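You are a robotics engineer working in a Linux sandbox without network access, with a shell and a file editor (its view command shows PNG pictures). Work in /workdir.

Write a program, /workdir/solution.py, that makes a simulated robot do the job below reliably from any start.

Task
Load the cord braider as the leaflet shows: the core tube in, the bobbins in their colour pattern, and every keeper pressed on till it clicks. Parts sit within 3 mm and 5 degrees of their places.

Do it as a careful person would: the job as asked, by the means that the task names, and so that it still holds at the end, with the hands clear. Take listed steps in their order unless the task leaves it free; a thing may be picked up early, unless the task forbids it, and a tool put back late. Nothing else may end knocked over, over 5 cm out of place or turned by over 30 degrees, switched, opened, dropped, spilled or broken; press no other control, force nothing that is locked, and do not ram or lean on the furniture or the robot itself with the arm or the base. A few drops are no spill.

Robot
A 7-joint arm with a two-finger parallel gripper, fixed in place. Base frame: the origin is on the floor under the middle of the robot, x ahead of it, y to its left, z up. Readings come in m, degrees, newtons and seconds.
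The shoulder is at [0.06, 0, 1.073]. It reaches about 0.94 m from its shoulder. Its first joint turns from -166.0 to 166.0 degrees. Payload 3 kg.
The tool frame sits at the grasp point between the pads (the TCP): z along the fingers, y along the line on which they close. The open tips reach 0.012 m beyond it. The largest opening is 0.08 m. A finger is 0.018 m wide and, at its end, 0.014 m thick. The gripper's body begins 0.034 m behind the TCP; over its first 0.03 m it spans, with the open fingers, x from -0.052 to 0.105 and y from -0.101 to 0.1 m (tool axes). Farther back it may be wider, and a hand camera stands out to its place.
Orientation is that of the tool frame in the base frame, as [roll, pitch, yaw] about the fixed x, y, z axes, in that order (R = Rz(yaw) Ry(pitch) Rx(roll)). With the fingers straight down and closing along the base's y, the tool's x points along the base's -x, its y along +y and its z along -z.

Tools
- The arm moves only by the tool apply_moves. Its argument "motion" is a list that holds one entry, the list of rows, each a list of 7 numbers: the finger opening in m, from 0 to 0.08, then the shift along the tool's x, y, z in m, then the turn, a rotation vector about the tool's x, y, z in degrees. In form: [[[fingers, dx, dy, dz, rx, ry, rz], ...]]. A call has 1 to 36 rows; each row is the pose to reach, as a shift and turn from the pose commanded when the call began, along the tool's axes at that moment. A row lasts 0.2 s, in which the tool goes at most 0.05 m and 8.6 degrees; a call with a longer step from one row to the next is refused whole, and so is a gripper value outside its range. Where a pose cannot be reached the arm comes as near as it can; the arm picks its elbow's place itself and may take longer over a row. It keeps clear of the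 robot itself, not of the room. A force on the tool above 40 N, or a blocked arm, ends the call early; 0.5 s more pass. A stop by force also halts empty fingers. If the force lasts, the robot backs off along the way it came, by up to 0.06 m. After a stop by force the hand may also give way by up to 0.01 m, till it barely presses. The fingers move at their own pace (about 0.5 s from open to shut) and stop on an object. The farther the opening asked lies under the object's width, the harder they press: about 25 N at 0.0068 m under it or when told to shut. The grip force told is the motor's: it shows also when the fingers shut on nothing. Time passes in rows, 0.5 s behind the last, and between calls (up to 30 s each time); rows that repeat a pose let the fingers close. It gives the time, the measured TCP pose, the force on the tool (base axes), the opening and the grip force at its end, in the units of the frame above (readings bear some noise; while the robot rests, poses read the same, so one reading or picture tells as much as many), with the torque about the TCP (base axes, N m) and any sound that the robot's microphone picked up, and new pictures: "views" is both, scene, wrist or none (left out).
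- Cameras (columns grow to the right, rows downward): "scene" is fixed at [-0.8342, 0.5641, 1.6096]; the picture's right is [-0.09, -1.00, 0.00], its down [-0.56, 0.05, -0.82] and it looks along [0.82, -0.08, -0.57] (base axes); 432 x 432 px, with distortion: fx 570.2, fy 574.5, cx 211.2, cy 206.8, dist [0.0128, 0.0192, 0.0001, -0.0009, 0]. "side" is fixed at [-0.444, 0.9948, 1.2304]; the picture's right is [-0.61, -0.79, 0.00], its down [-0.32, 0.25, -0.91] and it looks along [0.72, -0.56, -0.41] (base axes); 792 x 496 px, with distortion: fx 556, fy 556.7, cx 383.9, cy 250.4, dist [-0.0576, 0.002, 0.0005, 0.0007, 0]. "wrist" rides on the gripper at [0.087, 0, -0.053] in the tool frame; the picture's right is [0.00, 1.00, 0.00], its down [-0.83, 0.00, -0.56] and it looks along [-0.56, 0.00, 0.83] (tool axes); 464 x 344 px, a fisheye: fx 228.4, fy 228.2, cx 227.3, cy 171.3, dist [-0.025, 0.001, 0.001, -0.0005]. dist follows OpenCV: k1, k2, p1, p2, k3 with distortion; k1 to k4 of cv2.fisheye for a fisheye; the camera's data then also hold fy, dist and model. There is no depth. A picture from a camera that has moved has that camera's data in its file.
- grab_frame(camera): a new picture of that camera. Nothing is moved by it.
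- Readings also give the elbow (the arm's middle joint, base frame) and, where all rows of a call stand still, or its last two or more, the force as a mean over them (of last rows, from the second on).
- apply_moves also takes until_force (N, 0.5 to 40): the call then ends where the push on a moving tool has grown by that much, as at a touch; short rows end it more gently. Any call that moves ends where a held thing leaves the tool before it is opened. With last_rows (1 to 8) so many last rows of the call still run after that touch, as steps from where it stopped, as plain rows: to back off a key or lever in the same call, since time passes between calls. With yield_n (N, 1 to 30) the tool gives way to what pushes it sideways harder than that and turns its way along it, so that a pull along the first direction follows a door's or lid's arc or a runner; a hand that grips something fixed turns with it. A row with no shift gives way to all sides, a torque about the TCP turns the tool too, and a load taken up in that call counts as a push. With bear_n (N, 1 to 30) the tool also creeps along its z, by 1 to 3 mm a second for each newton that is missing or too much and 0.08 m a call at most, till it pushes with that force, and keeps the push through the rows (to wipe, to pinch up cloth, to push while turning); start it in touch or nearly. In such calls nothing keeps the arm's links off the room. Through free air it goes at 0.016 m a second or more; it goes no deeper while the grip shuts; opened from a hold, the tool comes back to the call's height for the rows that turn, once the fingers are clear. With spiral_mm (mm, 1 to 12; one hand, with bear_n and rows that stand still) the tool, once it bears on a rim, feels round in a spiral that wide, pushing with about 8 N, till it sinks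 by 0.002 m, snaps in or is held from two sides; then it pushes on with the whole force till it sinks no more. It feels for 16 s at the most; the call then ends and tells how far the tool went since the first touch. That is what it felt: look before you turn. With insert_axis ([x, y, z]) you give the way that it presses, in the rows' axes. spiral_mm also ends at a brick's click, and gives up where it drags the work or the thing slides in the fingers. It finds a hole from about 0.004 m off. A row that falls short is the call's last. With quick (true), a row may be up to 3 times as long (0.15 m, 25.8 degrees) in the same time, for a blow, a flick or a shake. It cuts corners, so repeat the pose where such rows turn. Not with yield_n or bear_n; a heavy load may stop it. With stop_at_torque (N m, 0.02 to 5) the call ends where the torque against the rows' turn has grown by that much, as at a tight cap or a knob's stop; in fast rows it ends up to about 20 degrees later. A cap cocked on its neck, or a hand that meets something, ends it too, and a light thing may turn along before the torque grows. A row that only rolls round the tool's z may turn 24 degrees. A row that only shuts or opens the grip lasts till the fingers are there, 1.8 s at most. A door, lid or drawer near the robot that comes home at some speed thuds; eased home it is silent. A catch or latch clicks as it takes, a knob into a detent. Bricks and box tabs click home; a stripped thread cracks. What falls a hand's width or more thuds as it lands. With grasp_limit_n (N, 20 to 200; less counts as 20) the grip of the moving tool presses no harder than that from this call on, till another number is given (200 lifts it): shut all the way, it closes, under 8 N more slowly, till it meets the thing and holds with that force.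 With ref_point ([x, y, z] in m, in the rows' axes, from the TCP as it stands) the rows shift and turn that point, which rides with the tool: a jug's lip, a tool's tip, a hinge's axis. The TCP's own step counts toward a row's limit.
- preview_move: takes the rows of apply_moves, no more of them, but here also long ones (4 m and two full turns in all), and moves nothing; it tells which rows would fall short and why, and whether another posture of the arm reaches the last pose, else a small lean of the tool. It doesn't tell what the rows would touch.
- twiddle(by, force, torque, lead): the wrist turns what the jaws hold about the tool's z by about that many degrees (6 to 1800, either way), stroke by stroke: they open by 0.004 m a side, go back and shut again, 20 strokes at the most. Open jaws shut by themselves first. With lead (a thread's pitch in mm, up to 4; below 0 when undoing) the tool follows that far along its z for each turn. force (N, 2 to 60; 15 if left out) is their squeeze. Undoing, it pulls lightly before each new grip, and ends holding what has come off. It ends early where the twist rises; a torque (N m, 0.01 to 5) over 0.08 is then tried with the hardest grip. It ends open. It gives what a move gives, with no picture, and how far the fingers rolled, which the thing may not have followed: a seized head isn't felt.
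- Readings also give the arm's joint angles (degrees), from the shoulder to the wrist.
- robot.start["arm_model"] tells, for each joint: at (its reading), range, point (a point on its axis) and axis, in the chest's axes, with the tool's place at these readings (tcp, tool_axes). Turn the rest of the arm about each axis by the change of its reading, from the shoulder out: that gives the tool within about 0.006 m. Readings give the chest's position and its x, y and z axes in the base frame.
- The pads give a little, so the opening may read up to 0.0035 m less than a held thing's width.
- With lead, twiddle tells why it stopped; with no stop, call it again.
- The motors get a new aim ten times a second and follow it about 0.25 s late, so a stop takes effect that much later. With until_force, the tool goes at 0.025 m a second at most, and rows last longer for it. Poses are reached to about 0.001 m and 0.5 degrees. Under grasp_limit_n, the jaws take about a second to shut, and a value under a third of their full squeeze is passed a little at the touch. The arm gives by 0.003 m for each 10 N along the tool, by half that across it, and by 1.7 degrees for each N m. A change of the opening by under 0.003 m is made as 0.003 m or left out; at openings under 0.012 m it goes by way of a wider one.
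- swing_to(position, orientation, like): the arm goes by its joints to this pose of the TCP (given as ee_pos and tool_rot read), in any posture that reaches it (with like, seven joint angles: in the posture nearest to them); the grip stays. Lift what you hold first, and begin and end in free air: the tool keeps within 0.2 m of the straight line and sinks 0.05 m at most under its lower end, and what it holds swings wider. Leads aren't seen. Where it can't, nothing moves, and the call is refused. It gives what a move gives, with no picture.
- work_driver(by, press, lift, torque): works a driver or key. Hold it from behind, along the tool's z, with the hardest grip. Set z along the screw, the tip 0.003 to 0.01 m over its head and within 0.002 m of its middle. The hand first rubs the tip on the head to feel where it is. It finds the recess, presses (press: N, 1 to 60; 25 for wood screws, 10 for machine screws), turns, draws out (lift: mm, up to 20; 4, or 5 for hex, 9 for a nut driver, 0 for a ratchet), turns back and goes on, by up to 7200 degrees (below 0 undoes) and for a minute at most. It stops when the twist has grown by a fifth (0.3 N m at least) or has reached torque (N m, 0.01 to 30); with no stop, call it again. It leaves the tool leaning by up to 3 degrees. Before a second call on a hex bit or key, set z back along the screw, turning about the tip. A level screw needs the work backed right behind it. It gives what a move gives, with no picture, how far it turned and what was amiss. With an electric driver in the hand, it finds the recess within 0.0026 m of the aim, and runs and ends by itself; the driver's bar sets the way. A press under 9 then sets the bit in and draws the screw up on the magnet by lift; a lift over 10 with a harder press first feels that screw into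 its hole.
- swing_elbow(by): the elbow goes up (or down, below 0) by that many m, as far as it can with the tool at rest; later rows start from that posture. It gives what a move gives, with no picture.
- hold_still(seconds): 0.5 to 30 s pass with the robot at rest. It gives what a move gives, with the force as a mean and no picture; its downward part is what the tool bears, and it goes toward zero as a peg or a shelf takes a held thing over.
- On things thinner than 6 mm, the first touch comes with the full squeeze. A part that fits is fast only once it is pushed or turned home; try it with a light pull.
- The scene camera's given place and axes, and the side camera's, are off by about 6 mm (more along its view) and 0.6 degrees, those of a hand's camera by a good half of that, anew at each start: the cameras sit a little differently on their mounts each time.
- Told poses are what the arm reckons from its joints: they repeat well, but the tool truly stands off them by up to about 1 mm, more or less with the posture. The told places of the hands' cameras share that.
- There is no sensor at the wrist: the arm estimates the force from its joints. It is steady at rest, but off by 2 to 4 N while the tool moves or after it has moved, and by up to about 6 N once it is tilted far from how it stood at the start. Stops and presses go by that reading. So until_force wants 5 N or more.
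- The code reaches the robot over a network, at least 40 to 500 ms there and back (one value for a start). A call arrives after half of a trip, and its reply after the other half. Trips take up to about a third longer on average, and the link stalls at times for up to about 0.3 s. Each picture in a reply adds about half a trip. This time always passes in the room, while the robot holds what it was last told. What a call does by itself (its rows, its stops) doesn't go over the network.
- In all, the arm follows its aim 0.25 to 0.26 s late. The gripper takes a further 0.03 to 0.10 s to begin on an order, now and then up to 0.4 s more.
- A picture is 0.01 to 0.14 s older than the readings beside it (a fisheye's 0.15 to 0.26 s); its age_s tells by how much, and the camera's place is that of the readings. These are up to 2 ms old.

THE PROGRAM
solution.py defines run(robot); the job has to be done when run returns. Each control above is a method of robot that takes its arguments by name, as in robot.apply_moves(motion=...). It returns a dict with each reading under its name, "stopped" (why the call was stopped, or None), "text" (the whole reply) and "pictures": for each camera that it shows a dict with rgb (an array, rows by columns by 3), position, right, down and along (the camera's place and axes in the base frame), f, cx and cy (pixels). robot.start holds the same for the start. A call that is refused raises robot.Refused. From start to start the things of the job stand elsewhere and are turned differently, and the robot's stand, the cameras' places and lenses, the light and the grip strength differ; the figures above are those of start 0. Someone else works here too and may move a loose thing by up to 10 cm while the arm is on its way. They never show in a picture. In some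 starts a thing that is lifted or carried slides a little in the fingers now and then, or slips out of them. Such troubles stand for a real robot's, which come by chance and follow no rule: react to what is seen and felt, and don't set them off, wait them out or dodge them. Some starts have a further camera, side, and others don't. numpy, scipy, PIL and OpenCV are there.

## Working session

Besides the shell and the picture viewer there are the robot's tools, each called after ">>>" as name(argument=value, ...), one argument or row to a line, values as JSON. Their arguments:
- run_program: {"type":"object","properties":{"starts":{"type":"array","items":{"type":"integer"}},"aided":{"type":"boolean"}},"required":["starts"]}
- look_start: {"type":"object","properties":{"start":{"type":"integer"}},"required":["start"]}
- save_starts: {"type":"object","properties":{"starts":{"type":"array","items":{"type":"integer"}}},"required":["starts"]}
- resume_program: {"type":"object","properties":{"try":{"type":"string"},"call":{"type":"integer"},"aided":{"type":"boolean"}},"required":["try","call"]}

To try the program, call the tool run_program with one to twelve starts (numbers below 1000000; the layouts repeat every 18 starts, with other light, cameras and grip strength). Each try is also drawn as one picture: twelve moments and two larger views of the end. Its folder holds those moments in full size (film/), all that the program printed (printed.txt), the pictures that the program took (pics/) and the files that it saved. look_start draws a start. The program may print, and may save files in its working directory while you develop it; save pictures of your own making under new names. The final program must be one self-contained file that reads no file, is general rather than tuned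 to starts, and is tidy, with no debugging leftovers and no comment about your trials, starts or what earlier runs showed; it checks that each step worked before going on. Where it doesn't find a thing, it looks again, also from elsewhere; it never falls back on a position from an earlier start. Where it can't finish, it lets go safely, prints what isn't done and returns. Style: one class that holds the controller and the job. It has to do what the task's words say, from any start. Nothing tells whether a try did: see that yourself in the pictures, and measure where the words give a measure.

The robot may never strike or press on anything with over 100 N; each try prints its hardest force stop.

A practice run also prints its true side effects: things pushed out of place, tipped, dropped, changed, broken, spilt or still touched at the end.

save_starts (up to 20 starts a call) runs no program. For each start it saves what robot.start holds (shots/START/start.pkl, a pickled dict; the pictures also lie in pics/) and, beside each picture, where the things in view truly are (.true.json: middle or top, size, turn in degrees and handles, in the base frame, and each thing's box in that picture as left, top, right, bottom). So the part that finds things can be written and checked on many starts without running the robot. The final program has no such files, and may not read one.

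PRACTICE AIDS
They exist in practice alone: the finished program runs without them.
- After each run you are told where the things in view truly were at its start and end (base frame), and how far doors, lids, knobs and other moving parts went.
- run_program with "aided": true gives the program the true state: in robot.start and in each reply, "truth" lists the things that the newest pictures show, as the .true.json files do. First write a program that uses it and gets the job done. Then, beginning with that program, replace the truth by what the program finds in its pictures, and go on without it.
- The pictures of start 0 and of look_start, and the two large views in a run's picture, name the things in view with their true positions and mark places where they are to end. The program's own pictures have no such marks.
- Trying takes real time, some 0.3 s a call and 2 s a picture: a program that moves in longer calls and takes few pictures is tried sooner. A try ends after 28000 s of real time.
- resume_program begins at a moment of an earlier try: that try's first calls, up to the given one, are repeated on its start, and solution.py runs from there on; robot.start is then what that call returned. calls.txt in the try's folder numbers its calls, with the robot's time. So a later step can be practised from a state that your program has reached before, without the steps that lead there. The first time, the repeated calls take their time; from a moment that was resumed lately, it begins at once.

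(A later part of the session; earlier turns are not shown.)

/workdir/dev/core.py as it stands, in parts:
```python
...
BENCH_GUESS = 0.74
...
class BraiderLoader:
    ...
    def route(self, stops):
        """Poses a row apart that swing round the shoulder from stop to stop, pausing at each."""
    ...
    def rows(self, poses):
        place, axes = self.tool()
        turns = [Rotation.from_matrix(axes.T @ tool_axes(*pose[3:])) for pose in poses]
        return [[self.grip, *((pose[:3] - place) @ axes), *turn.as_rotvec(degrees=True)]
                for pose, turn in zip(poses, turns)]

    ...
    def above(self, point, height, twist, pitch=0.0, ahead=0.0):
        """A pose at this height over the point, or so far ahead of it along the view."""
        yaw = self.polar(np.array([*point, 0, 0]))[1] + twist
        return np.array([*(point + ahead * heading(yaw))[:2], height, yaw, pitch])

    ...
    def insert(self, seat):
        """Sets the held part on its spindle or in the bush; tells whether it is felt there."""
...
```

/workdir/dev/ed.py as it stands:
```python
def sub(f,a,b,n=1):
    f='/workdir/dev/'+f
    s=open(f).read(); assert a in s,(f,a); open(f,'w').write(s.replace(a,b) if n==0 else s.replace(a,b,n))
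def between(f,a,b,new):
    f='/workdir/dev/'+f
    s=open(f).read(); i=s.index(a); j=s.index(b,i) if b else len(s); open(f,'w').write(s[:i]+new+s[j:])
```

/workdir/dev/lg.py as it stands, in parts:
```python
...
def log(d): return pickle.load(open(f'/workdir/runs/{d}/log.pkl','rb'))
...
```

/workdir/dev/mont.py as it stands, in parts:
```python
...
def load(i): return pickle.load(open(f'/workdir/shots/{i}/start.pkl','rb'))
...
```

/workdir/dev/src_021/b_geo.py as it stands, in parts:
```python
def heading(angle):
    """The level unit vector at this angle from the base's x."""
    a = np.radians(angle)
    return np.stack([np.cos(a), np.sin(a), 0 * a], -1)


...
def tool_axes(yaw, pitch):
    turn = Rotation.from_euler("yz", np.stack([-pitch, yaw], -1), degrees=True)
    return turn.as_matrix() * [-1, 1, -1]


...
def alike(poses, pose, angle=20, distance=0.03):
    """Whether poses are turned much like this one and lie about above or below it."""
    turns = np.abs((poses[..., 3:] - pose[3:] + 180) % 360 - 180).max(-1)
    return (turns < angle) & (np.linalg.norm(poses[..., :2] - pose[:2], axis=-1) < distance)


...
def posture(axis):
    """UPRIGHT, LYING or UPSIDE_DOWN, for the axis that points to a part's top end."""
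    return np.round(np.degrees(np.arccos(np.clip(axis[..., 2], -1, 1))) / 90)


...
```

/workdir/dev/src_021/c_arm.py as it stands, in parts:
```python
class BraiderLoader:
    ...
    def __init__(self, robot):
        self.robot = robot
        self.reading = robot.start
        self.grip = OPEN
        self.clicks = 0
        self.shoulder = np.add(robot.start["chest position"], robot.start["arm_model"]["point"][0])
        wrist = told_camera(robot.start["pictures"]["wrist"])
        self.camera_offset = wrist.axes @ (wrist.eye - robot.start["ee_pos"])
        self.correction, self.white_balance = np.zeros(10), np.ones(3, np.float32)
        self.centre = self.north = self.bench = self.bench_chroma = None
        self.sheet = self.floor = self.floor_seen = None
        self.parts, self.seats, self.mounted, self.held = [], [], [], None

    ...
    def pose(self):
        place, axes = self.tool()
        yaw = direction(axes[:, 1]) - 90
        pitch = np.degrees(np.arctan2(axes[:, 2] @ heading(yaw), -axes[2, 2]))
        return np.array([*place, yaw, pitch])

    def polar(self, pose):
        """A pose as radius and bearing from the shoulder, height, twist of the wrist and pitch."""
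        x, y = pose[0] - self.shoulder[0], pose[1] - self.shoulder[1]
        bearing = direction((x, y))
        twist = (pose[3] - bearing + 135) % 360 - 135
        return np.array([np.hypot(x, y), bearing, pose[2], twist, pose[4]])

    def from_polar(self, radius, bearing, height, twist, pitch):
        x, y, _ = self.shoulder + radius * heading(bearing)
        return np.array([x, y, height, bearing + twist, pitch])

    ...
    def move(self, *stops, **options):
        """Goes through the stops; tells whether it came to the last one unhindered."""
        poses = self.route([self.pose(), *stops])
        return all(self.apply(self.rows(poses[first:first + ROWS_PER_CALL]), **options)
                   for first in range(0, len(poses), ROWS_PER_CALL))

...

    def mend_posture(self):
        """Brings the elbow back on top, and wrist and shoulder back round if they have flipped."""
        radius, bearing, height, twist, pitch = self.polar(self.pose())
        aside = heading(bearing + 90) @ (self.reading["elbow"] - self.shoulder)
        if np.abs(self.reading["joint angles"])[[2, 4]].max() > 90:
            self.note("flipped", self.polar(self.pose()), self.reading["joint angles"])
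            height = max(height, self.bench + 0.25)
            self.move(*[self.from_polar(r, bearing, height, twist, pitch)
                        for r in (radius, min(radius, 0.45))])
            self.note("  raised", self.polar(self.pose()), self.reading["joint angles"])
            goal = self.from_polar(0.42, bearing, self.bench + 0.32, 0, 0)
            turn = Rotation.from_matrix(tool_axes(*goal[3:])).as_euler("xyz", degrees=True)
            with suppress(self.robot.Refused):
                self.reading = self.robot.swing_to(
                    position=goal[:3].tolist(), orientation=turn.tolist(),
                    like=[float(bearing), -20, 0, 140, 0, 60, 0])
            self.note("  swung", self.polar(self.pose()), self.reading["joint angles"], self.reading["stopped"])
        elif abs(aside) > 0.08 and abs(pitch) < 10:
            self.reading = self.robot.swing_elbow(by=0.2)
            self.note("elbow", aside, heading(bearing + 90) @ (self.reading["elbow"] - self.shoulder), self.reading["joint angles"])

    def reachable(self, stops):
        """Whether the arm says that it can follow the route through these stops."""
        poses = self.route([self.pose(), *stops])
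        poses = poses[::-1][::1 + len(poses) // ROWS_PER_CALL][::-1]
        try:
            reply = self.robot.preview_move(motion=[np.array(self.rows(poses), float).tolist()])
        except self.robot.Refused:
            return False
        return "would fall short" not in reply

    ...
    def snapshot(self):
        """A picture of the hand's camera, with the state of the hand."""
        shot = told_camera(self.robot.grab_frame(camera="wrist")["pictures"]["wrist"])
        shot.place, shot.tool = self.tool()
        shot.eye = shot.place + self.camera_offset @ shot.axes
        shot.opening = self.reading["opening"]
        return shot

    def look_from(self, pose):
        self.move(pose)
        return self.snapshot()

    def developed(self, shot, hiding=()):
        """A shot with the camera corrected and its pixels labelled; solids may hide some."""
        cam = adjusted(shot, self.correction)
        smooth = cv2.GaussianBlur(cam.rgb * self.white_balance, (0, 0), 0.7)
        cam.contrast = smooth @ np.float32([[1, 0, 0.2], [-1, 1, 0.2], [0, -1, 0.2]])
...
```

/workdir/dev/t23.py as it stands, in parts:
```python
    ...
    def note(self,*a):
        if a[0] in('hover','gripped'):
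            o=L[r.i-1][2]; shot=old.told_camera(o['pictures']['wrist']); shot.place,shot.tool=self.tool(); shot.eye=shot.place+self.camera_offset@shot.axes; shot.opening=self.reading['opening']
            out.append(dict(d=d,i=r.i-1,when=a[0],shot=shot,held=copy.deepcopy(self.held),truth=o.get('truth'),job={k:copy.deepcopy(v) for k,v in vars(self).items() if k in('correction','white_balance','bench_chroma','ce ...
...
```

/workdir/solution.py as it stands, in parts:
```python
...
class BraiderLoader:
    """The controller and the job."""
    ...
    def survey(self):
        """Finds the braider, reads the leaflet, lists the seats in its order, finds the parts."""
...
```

```bash
cd /workdir/dev; cp -r src src_023; grep -n "def alike" -A8 src/b_geo.py; cat > /tmp/e.py <<'E'
import sys; sys.path.insert(0,'/workdir/dev')
from ed import *
between('src/c_arm.py','    def mend_posture(self):','    def reachable(self, stops):','''    def unfold(self):
        """Rises and swings the arm by its joints into its plain posture."""
        radius, bearing, height, twist, pitch = self.polar(self.pose())
        self.note("flipped", self.polar(self.pose()), self.reading["joint angles"])
        height = max(height, self.bench + 0.25)
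        self.move(*[self.from_polar(r, bearing, height, twist, pitch)
                    for r in (radius, min(radius, 0.45))])
        self.note("  raised", self.polar(self.pose()), self.reading["joint angles"])
        goal = self.from_polar(0.42, bearing, self.bench + 0.32, 0, 0)
        turn = Rotation.from_matrix(tool_axes(*goal[3:])).as_euler("xyz", degrees=True)
        with suppress(self.robot.Refused):
            self.reading = self.robot.swing_to(
                position=goal[:3].tolist(), orientation=turn.tolist(),
                like=[float(bearing), -20, 0, 140, 0, 60, 0])
        self.note("  swung", self.polar(self.pose()), self.reading["joint angles"], self.reading["stopped"])

    def mend_posture(self):
        """Brings the elbow back on top, or unfolds an arm that has flipped or leans far back."""
        _, bearing, _, _, pitch = self.polar(self.pose())
        _, lean, upper_roll, _, lower_roll, _, _ = self.reading["joint angles"]
        aside = heading(bearing + 90) @ (self.reading["elbow"] - self.shoulder)
        if max(abs(upper_roll), abs(lower_roll)) > 90 or lean < -70:
            self.unfold()
        elif abs(aside) > 0.08 and abs(pitch) < 12:
            self.reading = self.robot.swing_elbow(by=0.2)
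            self.note("elbow", aside, heading(bearing + 90) @ (self.reading["elbow"] - self.shoulder), self.reading["joint angles"])

''')
sub('src/c_arm.py','''    def look_from(self, pose):
        self.move(pose)
        return self.snapshot()
''','''    def look_from(self, pose):
        """A picture from a pose high over the bench, or from as near to it as the arm comes."""
        for _ in range(3):
            self.mend_posture()
            if self.move(pose) and alike(pose, self.pose(), 4, 0.02):
                break
        return self.snapshot()
''')
sub('src/c_arm.py','''        self.centre = self.north = self.bench = self.bench_chroma = None
''','''        self.bench = BENCH_GUESS
        self.centre = self.north = self.bench_chroma = None
''')
E
python3 /tmp/e.py; sed -n '/def unfold/,/def reachable/p' src/c_arm.py; cat ed.py; grep -n BENCH_GUESS src/*.py
```

```text
75:def alike(poses, pose, angle=20, distance=0.03):
76-    """Whether poses are turned much like this one and lie about above or below it."""
77-    turns = np.abs((poses[..., 3:] - pose[3:] + 180) % 360 - 180).max(-1)
78-    return (turns < angle) & (np.linalg.norm(poses[..., :2] - pose[:2], axis=-1) < distance)
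79-
80-
81-def told_camera(picture):
82-    axes = Rotation.from_matrix([picture["right"], picture["down"], picture["along"]]).as_matrix()
83-    fisheye = picture.get("model") == "fisheye"
    def unfold(self):
        """Rises and swings the arm by its joints into its plain posture."""
        radius, bearing, height, twist, pitch = self.polar(self.pose())
        self.note("flipped", self.polar(self.pose()), self.reading["joint angles"])
        height = max(height, self.bench + 0.25)
        self.move(*[self.from_polar(r, bearing, height, twist, pitch)
                    for r in (radius, min(radius, 0.45))])
        self.note("  raised", self.polar(self.pose()), self.reading["joint angles"])
        goal = self.from_polar(0.42, bearing, self.bench + 0.32, 0, 0)
        turn = Rotation.from_matrix(tool_axes(*goal[3:])).as_euler("xyz", degrees=True)
        with suppress(self.robot.Refused):
            self.reading = self.robot.swing_to(
                position=goal[:3].tolist(), orientation=turn.tolist(),
                like=[float(bearing), -20, 0, 140, 0, 60, 0])
        self.note("  swung", self.polar(self.pose()), self.reading["joint angles"], self.reading["stopped"])

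    def mend_posture(self):
        """Brings the elbow back on top, or unfolds an arm that has flipped or leans far back."""
        _, bearing, _, _, pitch = self.polar(self.pose())
        _, lean, upper_roll, _, lower_roll, _, _ = self.reading["joint angles"]
        aside = heading(bearing + 90) @ (self.reading["elbow"] - self.shoulder)
        if max(abs(upper_roll), abs(lower_roll)) > 90 or lean < -70:
            self.unfold()
        elif abs(aside) > 0.08 and abs(pitch) < 12:
            self.reading = self.robot.swing_elbow(by=0.2)
            self.note("elbow", aside, heading(bearing + 90) @ (self.reading["elbow"] - self.shoulder), self.reading["joint angles"])

    def reachable(self, stops):
def sub(f,a,b,n=1):
    f='/workdir/dev/'+f
    s=open(f).read(); assert a in s,(f,a); open(f,'w').write(s.replace(a,b) if n==0 else s.replace(a,b,n))
def between(f,a,b,new):
    f='/workdir/dev/'+f
    s=open(f).read(); i=s.index(a); j=s.index(b,i) if b else len(s); open(f,'w').write(s[:i]+new+s[j:])
src/a_head.py:18:BENCH_GUESS = 0.74
src/c_arm.py:14:        self.bench = BENCH_GUESS
src/d_braider.py:38:        height = BENCH_GUESS + GEARS_OVER_BENCH
src/d_braider.py:50:        height = max(self.pose()[2], BENCH_GUESS + 0.3)
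```

```bash
cd /workdir/dev; cat resume.py; cat wrap.py; cat build.sh
```

```text
# python3 dev/resume.py RUN CALL [body.py]: builds a solution.py that carries on with the job state of that moment
import sys; sys.path.insert(0,'/workdir/dev')
from lg import *
import importlib.util, base64, zlib, os, subprocess
d,call=sys.argv[1],int(sys.argv[2]); cache=f'/workdir/dev/state_{d}_{call}.pkl'
if not os.path.exists(cache):
    spec=importlib.util.spec_from_file_location('old',f'/workdir/runs/{d}/solution.py'); old=importlib.util.module_from_spec(spec); spec.loader.exec_module(old)
    old.BraiderLoader.note=lambda *a:None
    r=Replay(log(d),call+1); j=old.BraiderLoader(r)
    try: j.run()
    except Done as e: print('replayed to',r.i-1,e)
    s=dict(vars(j)); del s['robot']; s['reading']={k:v for k,v in s['reading'].items() if k not in('pictures','truth')}
    pickle.dump(s,open(cache,'wb'))
blob=base64.b64encode(zlib.compress(open(cache,'rb').read())).decode()
body=open(sys.argv[3]).read() if len(sys.argv)>3 else '    j.run()\n'
open('/workdir/dev/x.py','w').write(f'''

def _run(robot):
    import base64, zlib
    j = object.__new__(BraiderLoader)
    vars(j).update(_pickle.loads(zlib.decompress(base64.b64decode("{blob}"))))
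    j.robot = robot
    j.survey = j.free_keepers = lambda: None
    j.mount = lambda seat, m=j.mount: None if any(seat is s for s in j.mounted) else m(seat)
'''+body)
subprocess.run(['sh','/workdir/dev/build.sh','dev','dev/x.py'])


# ---- development logging ----
import pickle as _pickle, traceback as _tb, time as _time
_run = run


def _note(self, *items):
    with open("notes.txt", "a") as f:
        print(getattr(self.robot, "calls", lambda: 0)(), *[np.round(x, 4) if isinstance(x, (float, np.ndarray)) else x for x in items], file=f)


BraiderLoader.note = _note


class _Log:
    def __init__(s, robot):
        s.r = robot; s.Refused = robot.Refused; s.start = robot.start; s.log = [('start', {}, dict(robot.start))]

    def calls(s):
        return len(s.log)

    def __getattr__(s, name):
        def call(**kw):
            try:
                o = getattr(s.r, name)(**kw)
            except s.Refused as e:
                s.log.append((name, kw, {'refused': str(e)})); raise
            s.log.append((name, kw, dict(o)))
            return o
        return call


def run(robot):
    np.set_printoptions(suppress=True, linewidth=200)
    w = _Log(robot)
    try:
        _run(w)
    except Exception:
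        print(_tb.format_exc())
    finally:
        print('cpu', round(_time.process_time(), 1), 'calls', len(w.log))
        _pickle.dump(w.log, open('log.pkl', 'wb'))
#!/bin/sh
cd /workdir
cat dev/src/*.py > dev/core.py
if [ "$1" = final ]; then grep -v 'self\.note(' dev/core.py > solution.py; else cat dev/core.py dev/wrap.py $2 > solution.py; fi
python3 -m py_compile solution.py && wc -l dev/core.py
```

```bash
cd /workdir; python3 dev/resume.py 023_start82 3 /dev/stdin <<'E'
    j.bench = 0.74
    j.note("stuck", j.reading["joint angles"])
    j.survey = lambda: BraiderLoader.survey(j)
    j.reading = robot.hold_still(seconds=0.5)
    j.braider_guesses = lambda: iter([np.array([0.37, 0.47, 0.783])])
    j.survey()
    j.note("end", j.reading["joint angles"], len(j.parts))
E
tail -5 solution.py | head -2
```

```text
1541 dev/core.py
replayed to 3 
    j.survey = lambda: BraiderLoader.survey(j)
    j.reading = robot.hold_still(seconds=0.5)
```

>>> resume_program(
  try="023_start82",
  call=3,
  aided=true,
)

```text
start 82: the program ran to its end; ended at 116 s after 156 calls; force stops 0; side effects: none; picture: runs/024_start82/film.png
truly, at the start (base frame, m): red bobbin middle [0.013, 0.713, 0.766], turned 15.0 degrees; gold bobbin middle [0.359, 0.73, 0.766], turned 23.0 degrees; red bobbin middle [0.221, 0.664, 0.766], turned -133.0 degrees; white bobbin middle [0.21, 0.814, 0.766], turned -153.0 degrees; red bobbin middle [0.122, 0.574, 0.766], turned -119.0 degrees; red bobbin middle [0.153, 0.504, 0.766], turned 102.0 degrees; gold bobbin middle [0.09, 0.783, 0.766], turned -144.0 degrees; red bobbin middle [0.204, 0.571, 0.766], turned -48.0 degrees; brass core tube middle [0.673, 0.299, 0.775], turned -45.0 degrees; bobbin keeper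 middle [0.467, 0.31, 0.748], turned -116.0 degrees; bobbin keeper middle [0.382, 0.306, 0.748], turned 112.0 degrees; bobbin keeper middle [0.774, 0.387, 0.748], turned -125.0 degrees; bobbin keeper middle [0.325, 0.295, 0.748], turned -93.0 degrees; bobbin keeper middle [0.577, 0.489, 0.748], turned 16.0 degrees; bobbin keeper middle [0.507, 0.328, 0.748], turned -130.0 degrees; bobbin keeper middle [0.333, 0.681, 0.748], turned 84.0 degrees
truly, at the end (base frame, m): red bobbin middle [0.013, 0.713, 0.766], turned 15.0 degrees; gold bobbin middle [0.359, 0.73, 0.766], turned 23.0 degrees; red bobbin middle [0.221, 0.664, 0.766], turned -133.0 degrees; white bobbin middle [0.21, 0.814, 0.766], turned -153.0 degrees; red bobbin middle [0.122, 0.574, 0.766], turned -119.0 degrees; red bobbin middle [0.153, 0.504, 0.766], turned 102.0 degrees; gold bobbin middle [0.09, 0.783, 0.766], turned -144.0 degrees; red bobbin middle [0.204, 0.571, 0.766], turned -48.0 degrees; brass core tube middle [0.673, 0.299, 0.775], turned -45.0 degrees; bobbin keeper middle [0.467, 0.31, 0.748], turned -116.0 degrees; bobbin keeper middle [0.382, 0.306, 0.748], turned 112.0 degrees; bobbin keeper middle [0.774, 0.387, 0.748], turned -125.0 degrees; bobbin keeper middle [0.325, 0.295, 0.748], turned -93.0 degrees; bobbin keeper middle [0.577, 0.489, 0.748], turned 16.0 degrees; bobbin keeper middle [0.333, 0.681, 0.748], turned 84.0 degrees
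Traceback (most recent call last):
  File "solution.py", line 1579, in run
    _run(w)
    ~~~~^^^
  File "solution.py", line 1599, in _run
    j.survey()
    ~~~~~~~~^^
  File "solution.py", line 1596, in <lambda>
    j.survey = lambda: BraiderLoader.survey(j)
                       ~~~~~~~~~~~~~~~~~~~~^^^
  File "solution.py", line 1507, in survey
    pattern = self.read_pattern()
  File "solution.py", line 1015, in read_pattern
    raise RuntimeError("the leaflet's pattern could not be read")
RuntimeError: the leaflet's pattern could not be read

cpu 7.1 calls 157
```

```bash
cd /workdir/dev; cat ../runs/024_start82/notes.txt | head -70 | cut -c1-220; python3 - <<'E'
from lg import *
L=log('024_start82')
for i,(n,k,o) in enumerate(L[:14]):
    print(i,n,{a:b for a,b in k.items() if a!='motion'},o.get('refused'),o.get('joint angles'),o.get('ee_pos'),o.get('tool_rot'))
    if n in('swing_to',): print(o.get('text'))
E
```

```text
1 stuck [-7.2, -91.3, 53.2, 122.1, 71.1, 122.5, 48.0]
2 flipped [   0.4543  101.0156    1.1304 -102.9124   -1.8   ] [-7.2, -91.2, 53.3, 122.1, 71.1, 122.5, 48.1]
3   raised [   0.4499  100.9952    1.1305 -102.8921   -1.8   ] [-6.7, -91.4, 53.0, 122.8, 70.6, 122.5, 47.8]
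4   swung [   0.4499  100.9952    1.1305 -102.8921   -1.8   ] [-6.7, -91.4, 53.0, 122.8, 70.6, 122.5, 47.8] None
5 flipped [   0.45    100.9928    1.1304 -102.8896   -1.8   ] [-6.7, -91.4, 53.0, 122.8, 70.6, 122.5, 47.8]
6   raised [   0.45    100.9928    1.1304 -102.8896   -1.8   ] [-6.7, -91.4, 53.0, 122.8, 70.6, 122.5, 47.8]
7   swung [   0.45    100.9928    1.1304 -102.8896   -1.8   ] [-6.7, -91.4, 53.0, 122.8, 70.6, 122.5, 47.8] None
8 flipped [   0.45    100.9928    1.1304 -102.8896   -1.8   ] [-6.7, -91.4, 53.0, 122.8, 70.6, 122.5, 47.8]
9   raised [   0.45    100.9928    1.1304 -102.8896   -1.8   ] [-6.7, -91.4, 53.0, 122.8, 70.6, 122.5, 47.8]
10   swung [   0.45    100.9928    1.1304 -102.8896   -1.8   ] [-6.7, -91.4, 53.0, 122.8, 70.6, 122.5, 47.8] None
12 flipped [   0.45    100.9928    1.1304 -102.8896   -1.8   ] [-6.7, -91.4, 53.0, 122.8, 70.6, 122.5, 47.8]
13   raised [   0.45    100.9928    1.1304 -102.8896   -1.8   ] [-6.7, -91.4, 53.0, 122.8, 70.6, 122.5, 47.8]
14   swung [   0.45    100.9928    1.1304 -102.8896   -1.8   ] [-6.7, -91.4, 53.0, 122.8, 70.6, 122.5, 47.8] None
15 flipped [   0.45    100.9928    1.1304 -102.8896   -1.8   ] [-6.7, -91.4, 53.0, 122.8, 70.6, 122.5, 47.8]
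16   raised [   0.45    100.9928    1.1304 -102.8896   -1.8   ] [-6.7, -91.4, 53.0, 122.8, 70.6, 122.5, 47.8]
17   swung [   0.45    100.9928    1.1304 -102.8896   -1.8   ] [-6.7, -91.4, 53.0, 122.8, 70.6, 122.5, 47.8] None
18 flipped [   0.45    100.9928    1.1304 -102.8896   -1.8   ] [-6.7, -91.4, 53.0, 122.8, 70.6, 122.5, 47.8]
19   raised [   0.45    100.9928    1.1304 -102.8896   -1.8   ] [-6.7, -91.4, 53.0, 122.8, 70.6, 122.5, 47.8]
20   swung [   0.45    100.9928    1.1304 -102.8896   -1.8   ] [-6.7, -91.4, 53.0, 122.8, 70.6, 122.5, 47.8] None
22 flipped [   0.45    100.9928    1.1304 -102.8896   -1.8   ] [-6.7, -91.4, 53.0, 122.8, 70.6, 122.5, 47.8]
23   raised [   0.45    100.9928    1.1304 -102.8896   -1.8   ] [-6.7, -91.4, 53.0, 122.8, 70.6, 122.5, 47.8]
24   swung [   0.45    100.9928    1.1304 -102.8896   -1.8   ] [-6.7, -91.4, 53.0, 122.8, 70.6, 122.5, 47.8] None
25 flipped [   0.45    100.9928    1.1304 -102.8896   -1.8   ] [-6.7, -91.4, 53.0, 122.8, 70.6, 122.5, 47.8]
26   raised [   0.45    100.9928    1.1304 -102.8896   -1.8   ] [-6.7, -91.4, 53.0, 122.8, 70.6, 122.5, 47.8]
27   swung [   0.45    100.9928    1.1304 -102.8896   -1.8   ] [-6.7, -91.4, 53.0, 122.8, 70.6, 122.5, 47.8] None
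28 flipped [   0.45    100.9928    1.1304 -102.8896   -1.8   ] [-6.7, -91.4, 53.0, 122.8, 70.6, 122.5, 47.8]
29   raised [   0.45    100.9928    1.1304 -102.8896   -1.8   ] [-6.7, -91.4, 53.0, 122.8, 70.6, 122.5, 47.8]
30   swung [   0.45    100.9928    1.1304 -102.8896   -1.8   ] [-6.7, -91.4, 53.0, 122.8, 70.6, 122.5, 47.8] None
32 flipped [   0.45    100.9928    1.1304 -102.8896   -1.8   ] [-6.7, -91.4, 53.0, 122.8, 70.6, 122.5, 47.8]
33   raised [   0.45    100.9928    1.1304 -102.8896   -1.8   ] [-6.7, -91.4, 53.0, 122.8, 70.6, 122.5, 47.8]
34   swung [   0.45    100.9928    1.1304 -102.8896   -1.8   ] [-6.7, -91.4, 53.0, 122.8, 70.6, 122.5, 47.8] None
35 flipped [   0.45    100.9928    1.1304 -102.8896   -1.8   ] [-6.7, -91.4, 53.0, 122.8, 70.6, 122.5, 47.8]
36   raised [   0.45    100.9928    1.1304 -102.8896   -1.8   ] [-6.7, -91.4, 53.0, 122.8, 70.6, 122.5, 47.8]
37   swung [   0.45    100.9928    1.1304 -102.8896   -1.8   ] [-6.7, -91.4, 53.0, 122.8, 70.6, 122.5, 47.8] None
38 flipped [   0.45    100.9928    1.1304 -102.8896   -1.8   ] [-6.7, -91.4, 53.0, 122.8, 70.6, 122.5, 47.8]
39   raised [   0.45    100.9928    1.1304 -102.8896   -1.8   ] [-6.7, -91.4, 53.0, 122.8, 70.6, 122.5, 47.8]
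40   swung [   0.45    100.9928    1.1304 -102.8896   -1.8   ] [-6.7, -91.4, 53.0, 122.8, 70.6, 122.5, 47.8] None
42 flipped [   0.45    100.9928    1.1304 -102.8896   -1.8   ] [-6.7, -91.4, 53.0, 122.8, 70.6, 122.5, 47.8]
43   raised [   0.45    100.9928    1.1304 -102.8896   -1.8   ] [-6.7, -91.4, 53.0, 122.8, 70.6, 122.5, 47.8]
44   swung [   0.45    100.9928    1.1304 -102.8896   -1.8   ] [-6.7, -91.4, 53.0, 122.8, 70.6, 122.5, 47.8] None
45 flipped [   0.45    100.9928    1.1304 -102.8896   -1.8   ] [-6.7, -91.4, 53.0, 122.8, 70.6, 122.5, 47.8]
46   raised [   0.45    100.9928    1.1304 -102.8896   -1.8   ] [-6.7, -91.4, 53.0, 122.8, 70.6, 122.5, 47.8]
47   swung [   0.45    100.9928    1.1304 -102.8896   -1.8   ] [-6.7, -91.4, 53.0, 122.8, 70.6, 122.5, 47.8] None
48 flipped [   0.45    100.9928    1.1304 -102.8896   -1.8   ] [-6.7, -91.4, 53.0, 122.8, 70.6, 122.5, 47.8]
49   raised [   0.45    100.9928    1.1304 -102.8896   -1.8   ] [-6.7, -91.4, 53.0, 122.8, 70.6, 122.5, 47.8]
50   swung [   0.45    100.9928    1.1304 -102.8896   -1.8   ] [-6.7, -91.4, 53.0, 122.8, 70.6, 122.5, 47.8] None
52 flipped [   0.45    100.9928    1.1304 -102.8896   -1.8   ] [-6.7, -91.4, 53.0, 122.8, 70.6, 122.5, 47.8]
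53   raised [   0.45    100.9928    1.1304 -102.8896   -1.8   ] [-6.7, -91.4, 53.0, 122.8, 70.6, 122.5, 47.8]
54   swung [   0.45    100.9928    1.1304 -102.8896   -1.8   ] [-6.7, -91.4, 53.0, 122.8, 70.6, 122.5, 47.8] None
55 flipped [   0.45    100.9928    1.1304 -102.8896   -1.8   ] [-6.7, -91.4, 53.0, 122.8, 70.6, 122.5, 47.8]
56   raised [   0.45    100.9928    1.1304 -102.8896   -1.8   ] [-6.7, -91.4, 53.0, 122.8, 70.6, 122.5, 47.8]
57   swung [   0.45    100.9928    1.1304 -102.8896   -1.8   ] [-6.7, -91.4, 53.0, 122.8, 70.6, 122.5, 47.8] None
58 flipped [   0.45    100.9928    1.1304 -102.8896   -1.8   ] [-6.7, -91.4, 53.0, 122.8, 70.6, 122.5, 47.8]
59   raised [   0.45    100.9928    1.1304 -102.8896   -1.8   ] [-6.7, -91.4, 53.0, 122.8, 70.6, 122.5, 47.8]
60   swung [   0.45    100.9928    1.1304 -102.8896   -1.8   ] [-6.7, -91.4, 53.0, 122.8, 70.6, 122.5, 47.8] None
62 flipped [   0.45    100.9928    1.1304 -102.8896   -1.8   ] [-6.7, -91.4, 53.0, 122.8, 70.6, 122.5, 47.8]
63   raised [   0.45    100.9928    1.1304 -102.8896   -1.8   ] [-6.7, -91.4, 53.0, 122.8, 70.6, 122.5, 47.8]
64   swung [   0.45    100.9928    1.1304 -102.8896   -1.8   ] [-6.7, -91.4, 53.0, 122.8, 70.6, 122.5, 47.8] None
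65 flipped [   0.45    100.9928    1.1304 -102.8896   -1.8   ] [-6.7, -91.4, 53.0, 122.8, 70.6, 122.5, 47.8]
66   raised [   0.45    100.9928    1.1304 -102.8896   -1.8   ] [-6.7, -91.4, 53.0, 122.8, 70.6, 122.5, 47.8]
67   swung [   0.45    100.9928    1.1304 -102.8896   -1.8   ] [-6.7, -91.4, 53.0, 122.8, 70.6, 122.5, 47.8] None
68 flipped [   0.45    100.9928    1.1304 -102.8896   -1.8   ] [-6.7, -91.4, 53.0, 122.8, 70.6, 122.5, 47.8]
69   raised [   0.45    100.9928    1.1304 -102.8896   -1.8   ] [-6.7, -91.4, 53.0, 122.8, 70.6, 122.5, 47.8]
70   swung [   0.45    100.9928    1.1304 -102.8896   -1.8   ] [-6.7, -91.4, 53.0, 122.8, 70.6, 122.5, 47.8] None
72 flipped [   0.45    100.9928    1.1304 -102.8896   -1.8   ] [-6.7, -91.4, 53.0, 122.8, 70.6, 122.5, 47.8]
73   raised [   0.45    100.9928    1.1304 -102.8896   -1.8   ] [-6.7, -91.4, 53.0, 122.8, 70.6, 122.5, 47.8]
74   swung [   0.45    100.9928    1.1304 -102.8896   -1.8   ] [-6.7, -91.4, 53.0, 122.8, 70.6, 122.5, 47.8] None
75 flipped [   0.45    100.9928    1.1304 -102.8896   -1.8   ] [-6.7, -91.4, 53.0, 122.8, 70.6, 122.5, 47.8]
76   raised [   0.45    100.9928    1.1304 -102.8896   -1.8   ] [-6.7, -91.4, 53.0, 122.8, 70.6, 122.5, 47.8]
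77   swung [   0.45    100.9928    1.1304 -102.8896   -1.8   ] [-6.7, -91.4, 53.0, 122.8, 70.6, 122.5, 47.8] None
0 start {} None [-7.2, -91.3, 53.2, 122.1, 71.1, 122.5, 48.0] [-0.0266, 0.4459, 1.1304] [-179.9, -1.8, 178.1]
1 hold_still {'seconds': 0.5} None [-7.2, -91.2, 53.3, 122.1, 71.1, 122.5, 48.1] [-0.0267, 0.446, 1.1304] [-179.9, -1.8, 178.1]
2 apply_moves {} None [-6.7, -91.4, 53.0, 122.8, 70.6, 122.5, 47.8] [-0.0257, 0.4417, 1.1305] [-179.9, -1.8, 178.1]
3 swing_to {'position': [-0.02015186817458192, 0.41236161312264996, 1.06], 'orientation': [-179.99999999999997, 0.0, -78.98442221995843], 'like': [101.01557778004157, -20, 0, 140, 0, 60, 0]} it found no way there; nothing moved None None None
None
4 apply_moves {} None [-6.7, -91.4, 53.0, 122.8, 70.6, 122.5, 47.8] [-0.0257, 0.4418, 1.1304] [-179.9, -1.8, 178.1]
5 apply_moves {} None [-6.7, -91.4, 53.0, 122.8, 70.6, 122.5, 47.8] [-0.0257, 0.4418, 1.1304] [-179.9, -1.8, 178.1]
6 swing_to {'position': [-0.019987805480817328, 0.41239351609413744, 1.06], 'orientation': [180.0, 0.0, -79.00722263553074], 'like': [100.99277736446926, -20, 0, 140, 0, 60, 0]} it found no way there; nothing moved None None None
None
7 apply_moves {} None [-6.7, -91.4, 53.0, 122.8, 70.6, 122.5, 47.8] [-0.0257, 0.4418, 1.1304] [-179.9, -1.8, 178.1]
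8 apply_moves {} None [-6.7, -91.4, 53.0, 122.8, 70.6, 122.5, 47.8] [-0.0257, 0.4418, 1.1304] [-179.9, -1.8, 178.1]
9 swing_to {'position': [-0.019987805480817328, 0.41239351609413744, 1.06], 'orientation': [180.0, 0.0, -79.00722263553074], 'like': [100.99277736446926, -20, 0, 140, 0, 60, 0]} it found no way there; nothing moved None None None
None
10 apply_moves {} None [-6.7, -91.4, 53.0, 122.8, 70.6, 122.5, 47.8] [-0.0257, 0.4418, 1.1304] [-179.9, -1.8, 178.1]
11 grab_frame {'camera': 'wrist'} None None None None
12 apply_moves {} None [-6.7, -91.4, 53.0, 122.8, 70.6, 122.5, 47.8] [-0.0257, 0.4418, 1.1304] [-179.9, -1.8, 178.1]
13 swing_to {'position': [-0.019987805480817328, 0.41239351609413744, 1.06], 'orientation': [180.0, 0.0, -79.00722263553074], 'like': [100.99277736446926, -20, 0, 140, 0, 60, 0]} it found no way there; nothing moved None None None
None
```

```bash
cd /workdir; python3 dev/resume.py 023_start82 3 /dev/stdin <<'E'
    j.bench = 0.74
    j.reading = robot.hold_still(seconds=0.5)
    p = j.polar(j.pose())
    for name, d in dict(out=(0.15,0,0,0,0), inn=(-0.08,0,0,0,0), left=(0,20,0,0,0), right=(0,-20,0,0,0), up=(0,0,0.12,0,0), down=(0,0,-0.08,0,0), tw=(0,0,0,60,0), twm=(0,0,0,-25,0), pp=(0,0,0,0,25), pm=(0,0,0,0,-25)).items():
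        poses = j.route([j.pose(), j.from_polar(*(p + d))])
        print(name, robot.preview_move(motion=[np.array(j.rows(poses), float).tolist()])["text"][-170:])
    j.move(j.from_polar(*(p + (0, 20, 0, 0, 0))))
    print(j.reading["joint angles"], j.reading["elbow"])
    j.reading = robot.swing_elbow(by=0.2)
    print(j.reading["joint angles"], j.reading["elbow"])
    j.unfold()
    print(j.reading["joint angles"], j.reading["elbow"], j.polar(j.pose()))
E
```

```text
1541 dev/core.py
```

>>> resume_program(
  try="023_start82",
  call=3,
  aided=true,
)

```text
start 82: the program ran to its end; ended at 13 s after 15 calls; force stops 0; side effects: none; picture: runs/025_start82/film.png
truly, at the start (base frame, m): red bobbin middle [0.013, 0.713, 0.766], turned 15.0 degrees; gold bobbin middle [0.359, 0.73, 0.766], turned 23.0 degrees; red bobbin middle [0.221, 0.664, 0.766], turned -133.0 degrees; white bobbin middle [0.21, 0.814, 0.766], turned -153.0 degrees; red bobbin middle [0.122, 0.574, 0.766], turned -119.0 degrees; red bobbin middle [0.153, 0.504, 0.766], turned 102.0 degrees; gold bobbin middle [0.09, 0.783, 0.766], turned -144.0 degrees; red bobbin middle [0.204, 0.571, 0.766], turned -48.0 degrees; brass core tube middle [0.673, 0.299, 0.775], turned -45.0 degrees; bobbin keeper middle [0.467, 0.31, 0.748], turned -116.0 degrees; bobbin keeper middle [0.382, 0.306, 0.748], turned 112.0 degrees; bobbin keeper middle [0.774, 0.387, 0.748], turned -125.0 degrees; bobbin keeper middle [0.325, 0.295, 0.748], turned -93.0 degrees; bobbin keeper middle [0.577, 0.489, 0.748], turned 16.0 degrees; bobbin keeper middle [0.507, 0.328, 0.748], turned -130.0 degrees; bobbin keeper middle [0.333, 0.681, 0.748], turned 84.0 degrees
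truly, at the end (base frame, m): red bobbin middle [0.013, 0.713, 0.766], turned 15.0 degrees; gold bobbin middle [0.359, 0.73, 0.766], turned 23.0 degrees; red bobbin middle [0.221, 0.664, 0.766], turned -133.0 degrees; white bobbin middle [0.21, 0.814, 0.766], turned -153.0 degrees; red bobbin middle [0.122, 0.574, 0.766], turned -119.0 degrees; red bobbin middle [0.153, 0.504, 0.766], turned 102.0 degrees; gold bobbin middle [0.09, 0.783, 0.766], turned -144.0 degrees; red bobbin middle [0.204, 0.571, 0.766], turned -48.0 degrees; brass core tube middle [0.673, 0.299, 0.775], turned -45.0 degrees; bobbin keeper middle [0.467, 0.31, 0.748], turned -116.0 degrees; bobbin keeper middle [0.382, 0.306, 0.748], turned 112.0 degrees; bobbin keeper middle [0.774, 0.387, 0.748], turned -125.0 degrees; bobbin keeper middle [0.325, 0.295, 0.748], turned -93.0 degrees; bobbin keeper middle [0.577, 0.489, 0.748], turned 16.0 degrees; bobbin keeper middle [0.507, 0.328, 0.748], turned -130.0 degrees; bobbin keeper middle [0.333, 0.681, 0.748], turned 84.0 degrees
out would fall short: row 2, 3, 4, 5 (row 2: the arm would meet the robot's body; short by 0.022 m and 0.0 degrees; another posture of the arm reaches the last pose)
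inn would fall short: row 1, 2, 3, 4 (row 1: the arm would meet the robot's body; short by 0.022 m and 0.0 degrees; another posture of the arm reaches the last pose)
left every row is in reach
right would fall short: row 1, 2, 3, 4, 5 (row 1: the arm would meet the robot's body; short by 0.038 m and 5.0 degrees; another posture of the arm reaches the last pose)
up would fall short: row 1, 2, 3, 4 (row 1: the arm would meet the robot's body; short by 0.036 m and 0.0 degrees; another posture of the arm reaches the last pose)
down every row is in reach
tw  fall short: row 2, 3, 4, 5, 6, 7, 8, 9, 10 (row 2: the arm would meet the robot's body; short by 0.0 m and 4.0 degrees; another posture of the arm reaches the last pose)
twm would fall short: row 2, 3, 4, 5 (row 2: the arm would meet the robot's body; short by 0.0 m and 9.0 degrees; another posture of the arm reaches the last pose)
pp every row is in reach
pm would fall short: row 1, 2, 3, 4, 5 (row 1: the arm would meet the robot's body; short by 0.0 m and 5.0 degrees; another posture of the arm reaches the last pose)
[19.1, -82.7, 57.0, 122.8, 65.7, 113.7, 51.5] [-0.2532, -0.0351, 1.1581]
[45.4, -44.3, 59.2, 127.0, 38.9, 82.2, 71.2] [-0.1239, -0.0859, 1.329]
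[46.2, -45.0, 58.4, 127.8, 39.1, 82.5, 70.9] [-0.1239, -0.0909, 1.3268] [   0.45001262  121.0336294     1.1302     -103.1336294    -1.7       ]
cpu 0.4 calls 16
```

```bash
cd /workdir; cat > dev/x.py <<'E'

def _run(robot):
    j = BraiderLoader(robot)
    def probe():
        p = j.polar(j.pose())
        print("at", p.round(3), j.reading["joint angles"], j.reading["elbow"])
        goal = j.above(np.array([0.37, 0.47, 0.78]), 1.14, -60, -10, 0.03)
        for name, stops in dict(direct=[goal], out=[j.from_polar(0.55, *p[1:]), goal], twist=[j.from_polar(*p[:3], -30, 0), goal], down=[j.from_polar(*p[:2], 1.04, *p[3:]), goal]).items():
            poses = j.route([j.pose(), *stops])
            t = robot.preview_move(motion=[np.array(j.rows(poses), float).tolist()])["text"]
            print("  ", name, len(poses), t[:40], t[-130:])
    probe()
    j.reading = robot.swing_elbow(by=0.2)
    print(j.reading["text"][-330:])
    probe()
    p = j.polar(j.pose())
    for k in range(1, 7):
        j.move(j.from_polar(p[0], p[1] - 5 * k, p[2], p[3] + 5 * k, 0))
        print(j.polar(j.pose()).round(3), j.reading["joint angles"], j.reading["elbow"])
E
sh dev/build.sh dev dev/x.py; python3 - <<'E'
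import sys; sys.path.insert(0,'/workdir/dev')
from lg import *
E=[]
for d in sorted(glob.glob('/workdir/runs/02[123]_start*/log.pkl')):
    name=d.split('/')[-2]
    if name=='023_start82': continue
    E+=[x[2]['elbow'] for x in log(name) if 'elbow' in x[2]]
E=np.array(E); print(E[np.argsort(E[:,0])[:12]])
print(log('023_start82')[0][2]['arm_model'])
E
```

```text
1541 dev/core.py
[[-0.1361 -0.1019  1.3141]
 [-0.1101 -0.1171  1.3259]
 [-0.1019  0.0441  1.3531]
 [-0.062  -0.0269  1.3751]
 [-0.047  -0.0349  1.3801]
 [-0.044  -0.036   1.3811]
 [-0.0422 -0.035   1.3811]
 [-0.0369 -0.1552  1.3431]
 [-0.0329 -0.0279  1.3849]
 [-0.0328 -0.0371  1.3839]
 [-0.0322 -0.144   1.3511]
 [-0.0321 -0.03    1.3849]]
{'at': [54.56, -43.26, 49.06, 132.54, 31.53, 80.63, 88.9], 'range': [[-164.0, 164.0], [-99.0, 99.0], [-164.0, 164.0], [6.0, 174.0], [-164.0, 164.0], [-33.0, 179.0], [-209.0, 119.0]], 'point': [[0.06, 0.0, 0.0], [0.06, 0.0, 0.0], [-0.0656, -0.1764, 0.2301], [-0.0935, -0.1082, 0.2672], [-0.1292, 0.2828, 0.2745], [-0.1292, 0.2828, 0.2745], [-0.1274, 0.371, 0.1676]], 'axis': [[0.0, 0.0, 1.0], [-0.8147, 0.5799, 0.0], [-0.3974, -0.5583, 0.7282], [-0.8528, -0.0682, -0.5177], [0.0191, 0.9867, -0.1615], [-0.9998, 0.019, -0.002], [0.002, 0.0012, -1.0]], 'slides': [False, False, False, False, False, False, False], 'tcp': [-0.1272, 0.3711, 0.0676], 'tool_axes': [[-1.0, -0.0002, -0.002], [-0.0002, 1.0, 0.0012], [0.002, 0.0012, -1.0]]}
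```

>>> run_program(
  starts=[82],
  aided=true,
)

```text
start 82: the program ran to its end; ended at 9 s after 15 calls; force stops 0; side effects: none; picture: runs/026_start82/film.png
truly, at the start (base frame, m): red bobbin middle [0.013, 0.713, 0.766], turned 15.0 degrees; gold bobbin middle [0.359, 0.73, 0.766], turned 23.0 degrees; red bobbin middle [0.221, 0.664, 0.766], turned -133.0 degrees; white bobbin middle [0.21, 0.814, 0.766], turned -153.0 degrees; red bobbin middle [0.122, 0.574, 0.766], turned -119.0 degrees; red bobbin middle [0.153, 0.504, 0.766], turned 102.0 degrees; gold bobbin middle [0.09, 0.783, 0.766], turned -144.0 degrees; red bobbin middle [0.204, 0.571, 0.766], turned -48.0 degrees; brass core tube middle [0.673, 0.299, 0.775], turned -45.0 degrees; bobbin keeper middle [0.467, 0.31, 0.748], turned -116.0 degrees; bobbin keeper middle [0.382, 0.306, 0.748], turned 112.0 degrees; bobbin keeper middle [0.774, 0.387, 0.748], turned -125.0 degrees; bobbin keeper middle [0.325, 0.295, 0.748], turned -93.0 degrees; bobbin keeper middle [0.577, 0.489, 0.748], turned 16.0 degrees; bobbin keeper middle [0.507, 0.328, 0.748], turned -130.0 degrees; bobbin keeper middle [0.333, 0.681, 0.748], turned 84.0 degrees
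truly, at the end (base frame, m): red bobbin middle [0.013, 0.713, 0.766], turned 15.0 degrees; gold bobbin middle [0.359, 0.73, 0.766], turned 23.0 degrees; red bobbin middle [0.221, 0.664, 0.766], turned -133.0 degrees; white bobbin middle [0.21, 0.814, 0.766], turned -153.0 degrees; red bobbin middle [0.122, 0.574, 0.766], turned -119.0 degrees; red bobbin middle [0.153, 0.504, 0.766], turned 102.0 degrees; gold bobbin middle [0.09, 0.783, 0.766], turned -144.0 degrees; red bobbin middle [0.204, 0.571, 0.766], turned -48.0 degrees; brass core tube middle [0.673, 0.299, 0.775], turned -45.0 degrees; bobbin keeper middle [0.467, 0.31, 0.748], turned -116.0 degrees; bobbin keeper middle [0.382, 0.306, 0.748], turned 112.0 degrees; bobbin keeper middle [0.774, 0.387, 0.748], turned -125.0 degrees; bobbin keeper middle [0.325, 0.295, 0.748], turned -93.0 degrees; bobbin keeper middle [0.577, 0.489, 0.748], turned 16.0 degrees; bobbin keeper middle [0.333, 0.681, 0.748], turned 84.0 degrees; bobbin keeper middle [0.55, 0.402, 0.748], turned 149.0 degrees
nother posture of the arm reaches the last pose)
   out 22 would fall short: row 8, 9, 10, 11, 12,  22 (row 8: the arm would meet the robot's body; short by 0.01 m and 0.0 degrees; another posture of the arm reaches the last pose)
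   twist 31 would fall short: row 15, 18, 19, 20, 21 1 (row 15: the arm would meet the robot's body; short by 0.01 m and 2.0 degrees; another posture of the arm reaches the last pose)
   down 22 would fall short: row 10, 11, 12, 13, 14  (row 10: the arm would meet the robot's body; short by 0.021 m and 0.0 degrees; another posture of the arm reaches the last pose)
orce: [0.1, 0.0, 0.0]
torque: [0.0, 0.01, 0.0]
opening: 0.0799
finger_force: 0.0
joint angles: [54.6, -43.3, 49.1, 132.5, 31.5, 80.6, 88.9]
elbow: [-0.0941, -0.1079, 1.34]
out of reach, approached as far as the arm can: row 1
chest position: [0.0001, 0.0001, 1.0729]
chest axes: [[1.0, 0.0, 0.0], [0.0, 1.0, 0.0], [0.0, 0.0, 1.0]]
at [   0.415  116.799    1.14  -116.799    0.1  ] [54.6, -43.3, 49.1, 132.5, 31.5, 80.6, 88.9] [-0.0941, -0.1079, 1.34]
   direct 18 would fall short: row 5, 6, 7, 8, 9, 10, 18 (row 5: the arm would meet the robot's body; short by 0.03 m and 1.0 degrees; another posture of the arm reaches the last pose)
   out 22 would fall short: row 8, 9, 10, 11, 12,  2 (row 8: the arm would meet the robot's body; short by 0.009 m and 0.0 degrees; another posture of the arm reaches the last pose)
   twist 31 would fall short: row 15, 18, 19, 20, 21 1 (row 15: the arm would meet the robot's body; short by 0.01 m and 2.0 degrees; another posture of the arm reaches the last pose)
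   down 22 would fall short: row 7, 10, 11, 12, 13, 2 (row 7: the arm would meet the robot's body; short by 0.008 m and 0.0 degrees; another posture of the arm reaches the last pose)
[   0.416  111.737    1.14  -111.737    0.1  ] [30.8, -62.0, 55.8, 130.2, 47.0, 94.3, 70.1] [-0.1961, -0.0731, 1.262]
[   0.415  106.834    1.14  -106.834   -0.1  ] [3.0, -91.5, 50.7, 126.8, 65.2, 121.7, 49.6] [-0.2599, 0.0471, 1.1168]
[   0.415  103.473    1.141 -103.373   -0.1  ] [-4.0, -95.6, 48.5, 126.4, 67.3, 126.2, 44.2] [-0.255, 0.084, 1.096]
[   0.415  103.533    1.141 -103.433   -0.1  ] [-4.0, -95.6, 48.5, 126.3, 67.3, 126.2, 44.2] [-0.255, 0.084, 1.096]
[   0.415  103.533    1.141 -103.433   -0.1  ] [-4.0, -95.6, 48.5, 126.3, 67.3, 126.2, 44.2] [-0.255, 0.084, 1.096]
[   0.415  103.533    1.141 -103.433   -0.1  ] [-4.0, -95.6, 48.5, 126.3, 67.3, 126.2, 44.2] [-0.255, 0.084, 1.096]
cpu 0.4 calls 16
```

```bash
cd /workdir; python3 - <<'E'
import cv2, numpy as np
a=[cv2.imread(f'runs/023_start82/pics/000_{n}.png') for n in ('scene','side','wrist')]
h=max(x.shape[0] for x in a)
cv2.imwrite('dev/a.png',np.hstack([np.pad(x,((0,h-x.shape[0]),(0,0),(0,0))) for x in a]))
E
head -c 1200 runs/026_start82/printed.txt
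```

```text
at [   0.415  116.818    1.14  -116.818    0.1  ] [54.6, -43.3, 49.1, 132.5, 31.5, 80.6, 88.9] [-0.0929, -0.1078, 1.34]
   direct 18 would fall short: row 5, 6, 7, 8, 9, 10, 18 (row 5: the arm would meet the robot's body; short by 0.03 m and 1.0 degrees; another posture of the arm reaches the last pose)
   out 22 would fall short: row 8, 9, 10, 11, 12,  22 (row 8: the arm would meet the robot's body; short by 0.01 m and 0.0 degrees; another posture of the arm reaches the last pose)
   twist 31 would fall short: row 15, 18, 19, 20, 21 1 (row 15: the arm would meet the robot's body; short by 0.01 m and 2.0 degrees; another posture of the arm reaches the last pose)
   down 22 would fall short: row 10, 11, 12, 13, 14  (row 10: the arm would meet the robot's body; short by 0.021 m and 0.0 degrees; another posture of the arm reaches the last pose)
orce: [0.1, 0.0, 0.0]
torque: [0.0, 0.01, 0.0]
opening: 0.0799
finger_force: 0.0
joint angles: [54.6, -43.3, 49.1, 132.5, 31.5, 80.6, 88.9]
elbow: [-0.0941, -0.1079, 1.34]
out of reach, approached as far as the arm can: row 1
chest position: [0.0001, 0.0001, 1.0729]
chest axes: [[1.0, 0.0, 0.0], [0.0, 1.0, 0.0], [0.0, 0.0, 1.0]]
at [   0.415  1
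```

View /workdir/dev/a.png

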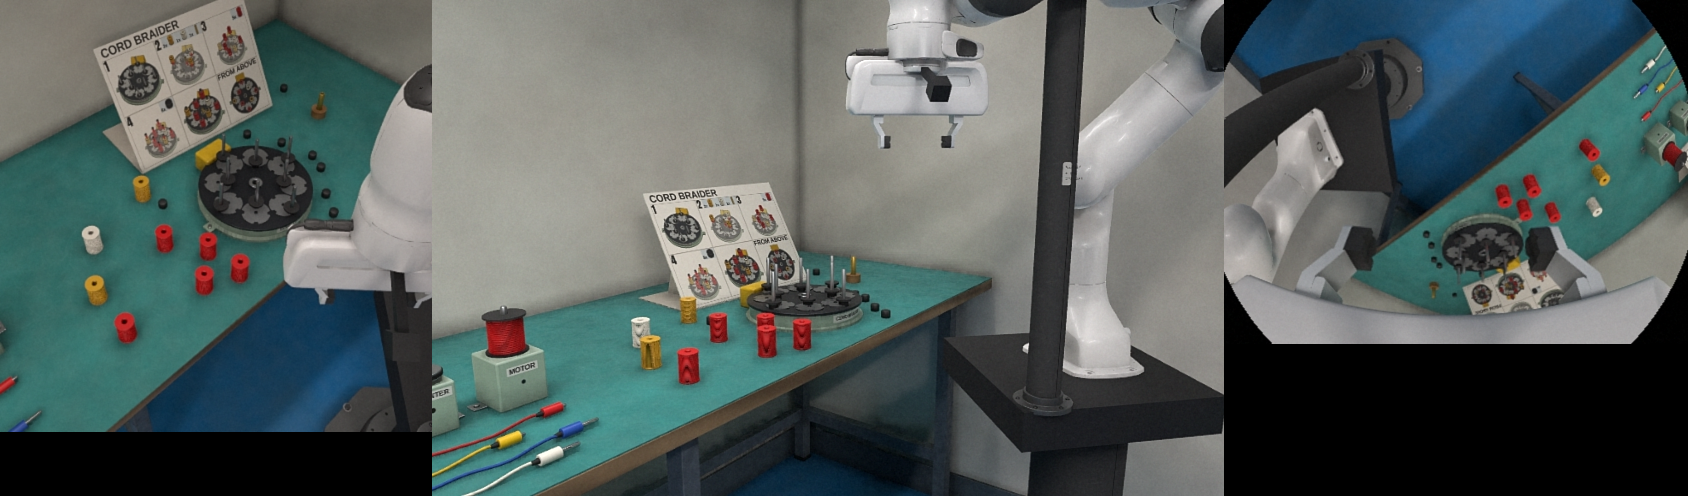

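```bash
cd /workdir; python3 - <<'E'
import cv2, numpy as np, glob, json
fs=sorted(glob.glob('runs/02[23]_start*/pics/000_side.png'))
ims=[]
for f in fs[:20]:
    im=cv2.resize(cv2.imread(f),(396,248)); cv2.putText(im,f.split('/')[1],(3,16),0,0.55,(0,255,255),2); ims.append(im)
while len(ims)%4: ims.append(ims[0]*0)
cv2.imwrite('dev/a.png',np.vstack([np.hstack(ims[i:i+4]) for i in range(0,len(ims),4)]))
c=json.load(open('runs/023_start82/pics/000_side.json')); print(c)
def ray(u,v): return np.array(c['along'])+np.array(c['right'])*(u-c['cx'])/c['f']+np.array(c['down'])*(v-c['cy'])/c['f']
for uv in ((611,400),(672,365)):
    r=ray(*uv); print(np.array(c['position'])+r*(0.74-c['position'][2])/r[2])
E
```

```text
{'position': [-1.0436, 0.6488, 1.16], 'right': [-0.1392, -0.9903, 0.0], 'down': [-0.1853, 0.0261, -0.9823], 'along': [0.9728, -0.1368, -0.1872], 'f': 650.3, 'cx': 383.9, 'cy': 250.4, 'fy': 651.2, 'dist': [-0.0576, 0.002, 0.0005, 0.0007, 0], 'model': 'radial', 'age_s': 0.081}
[-0.14747954  0.16429604  0.74      ]
[-0.01958502 -0.01671652  0.74      ]
```

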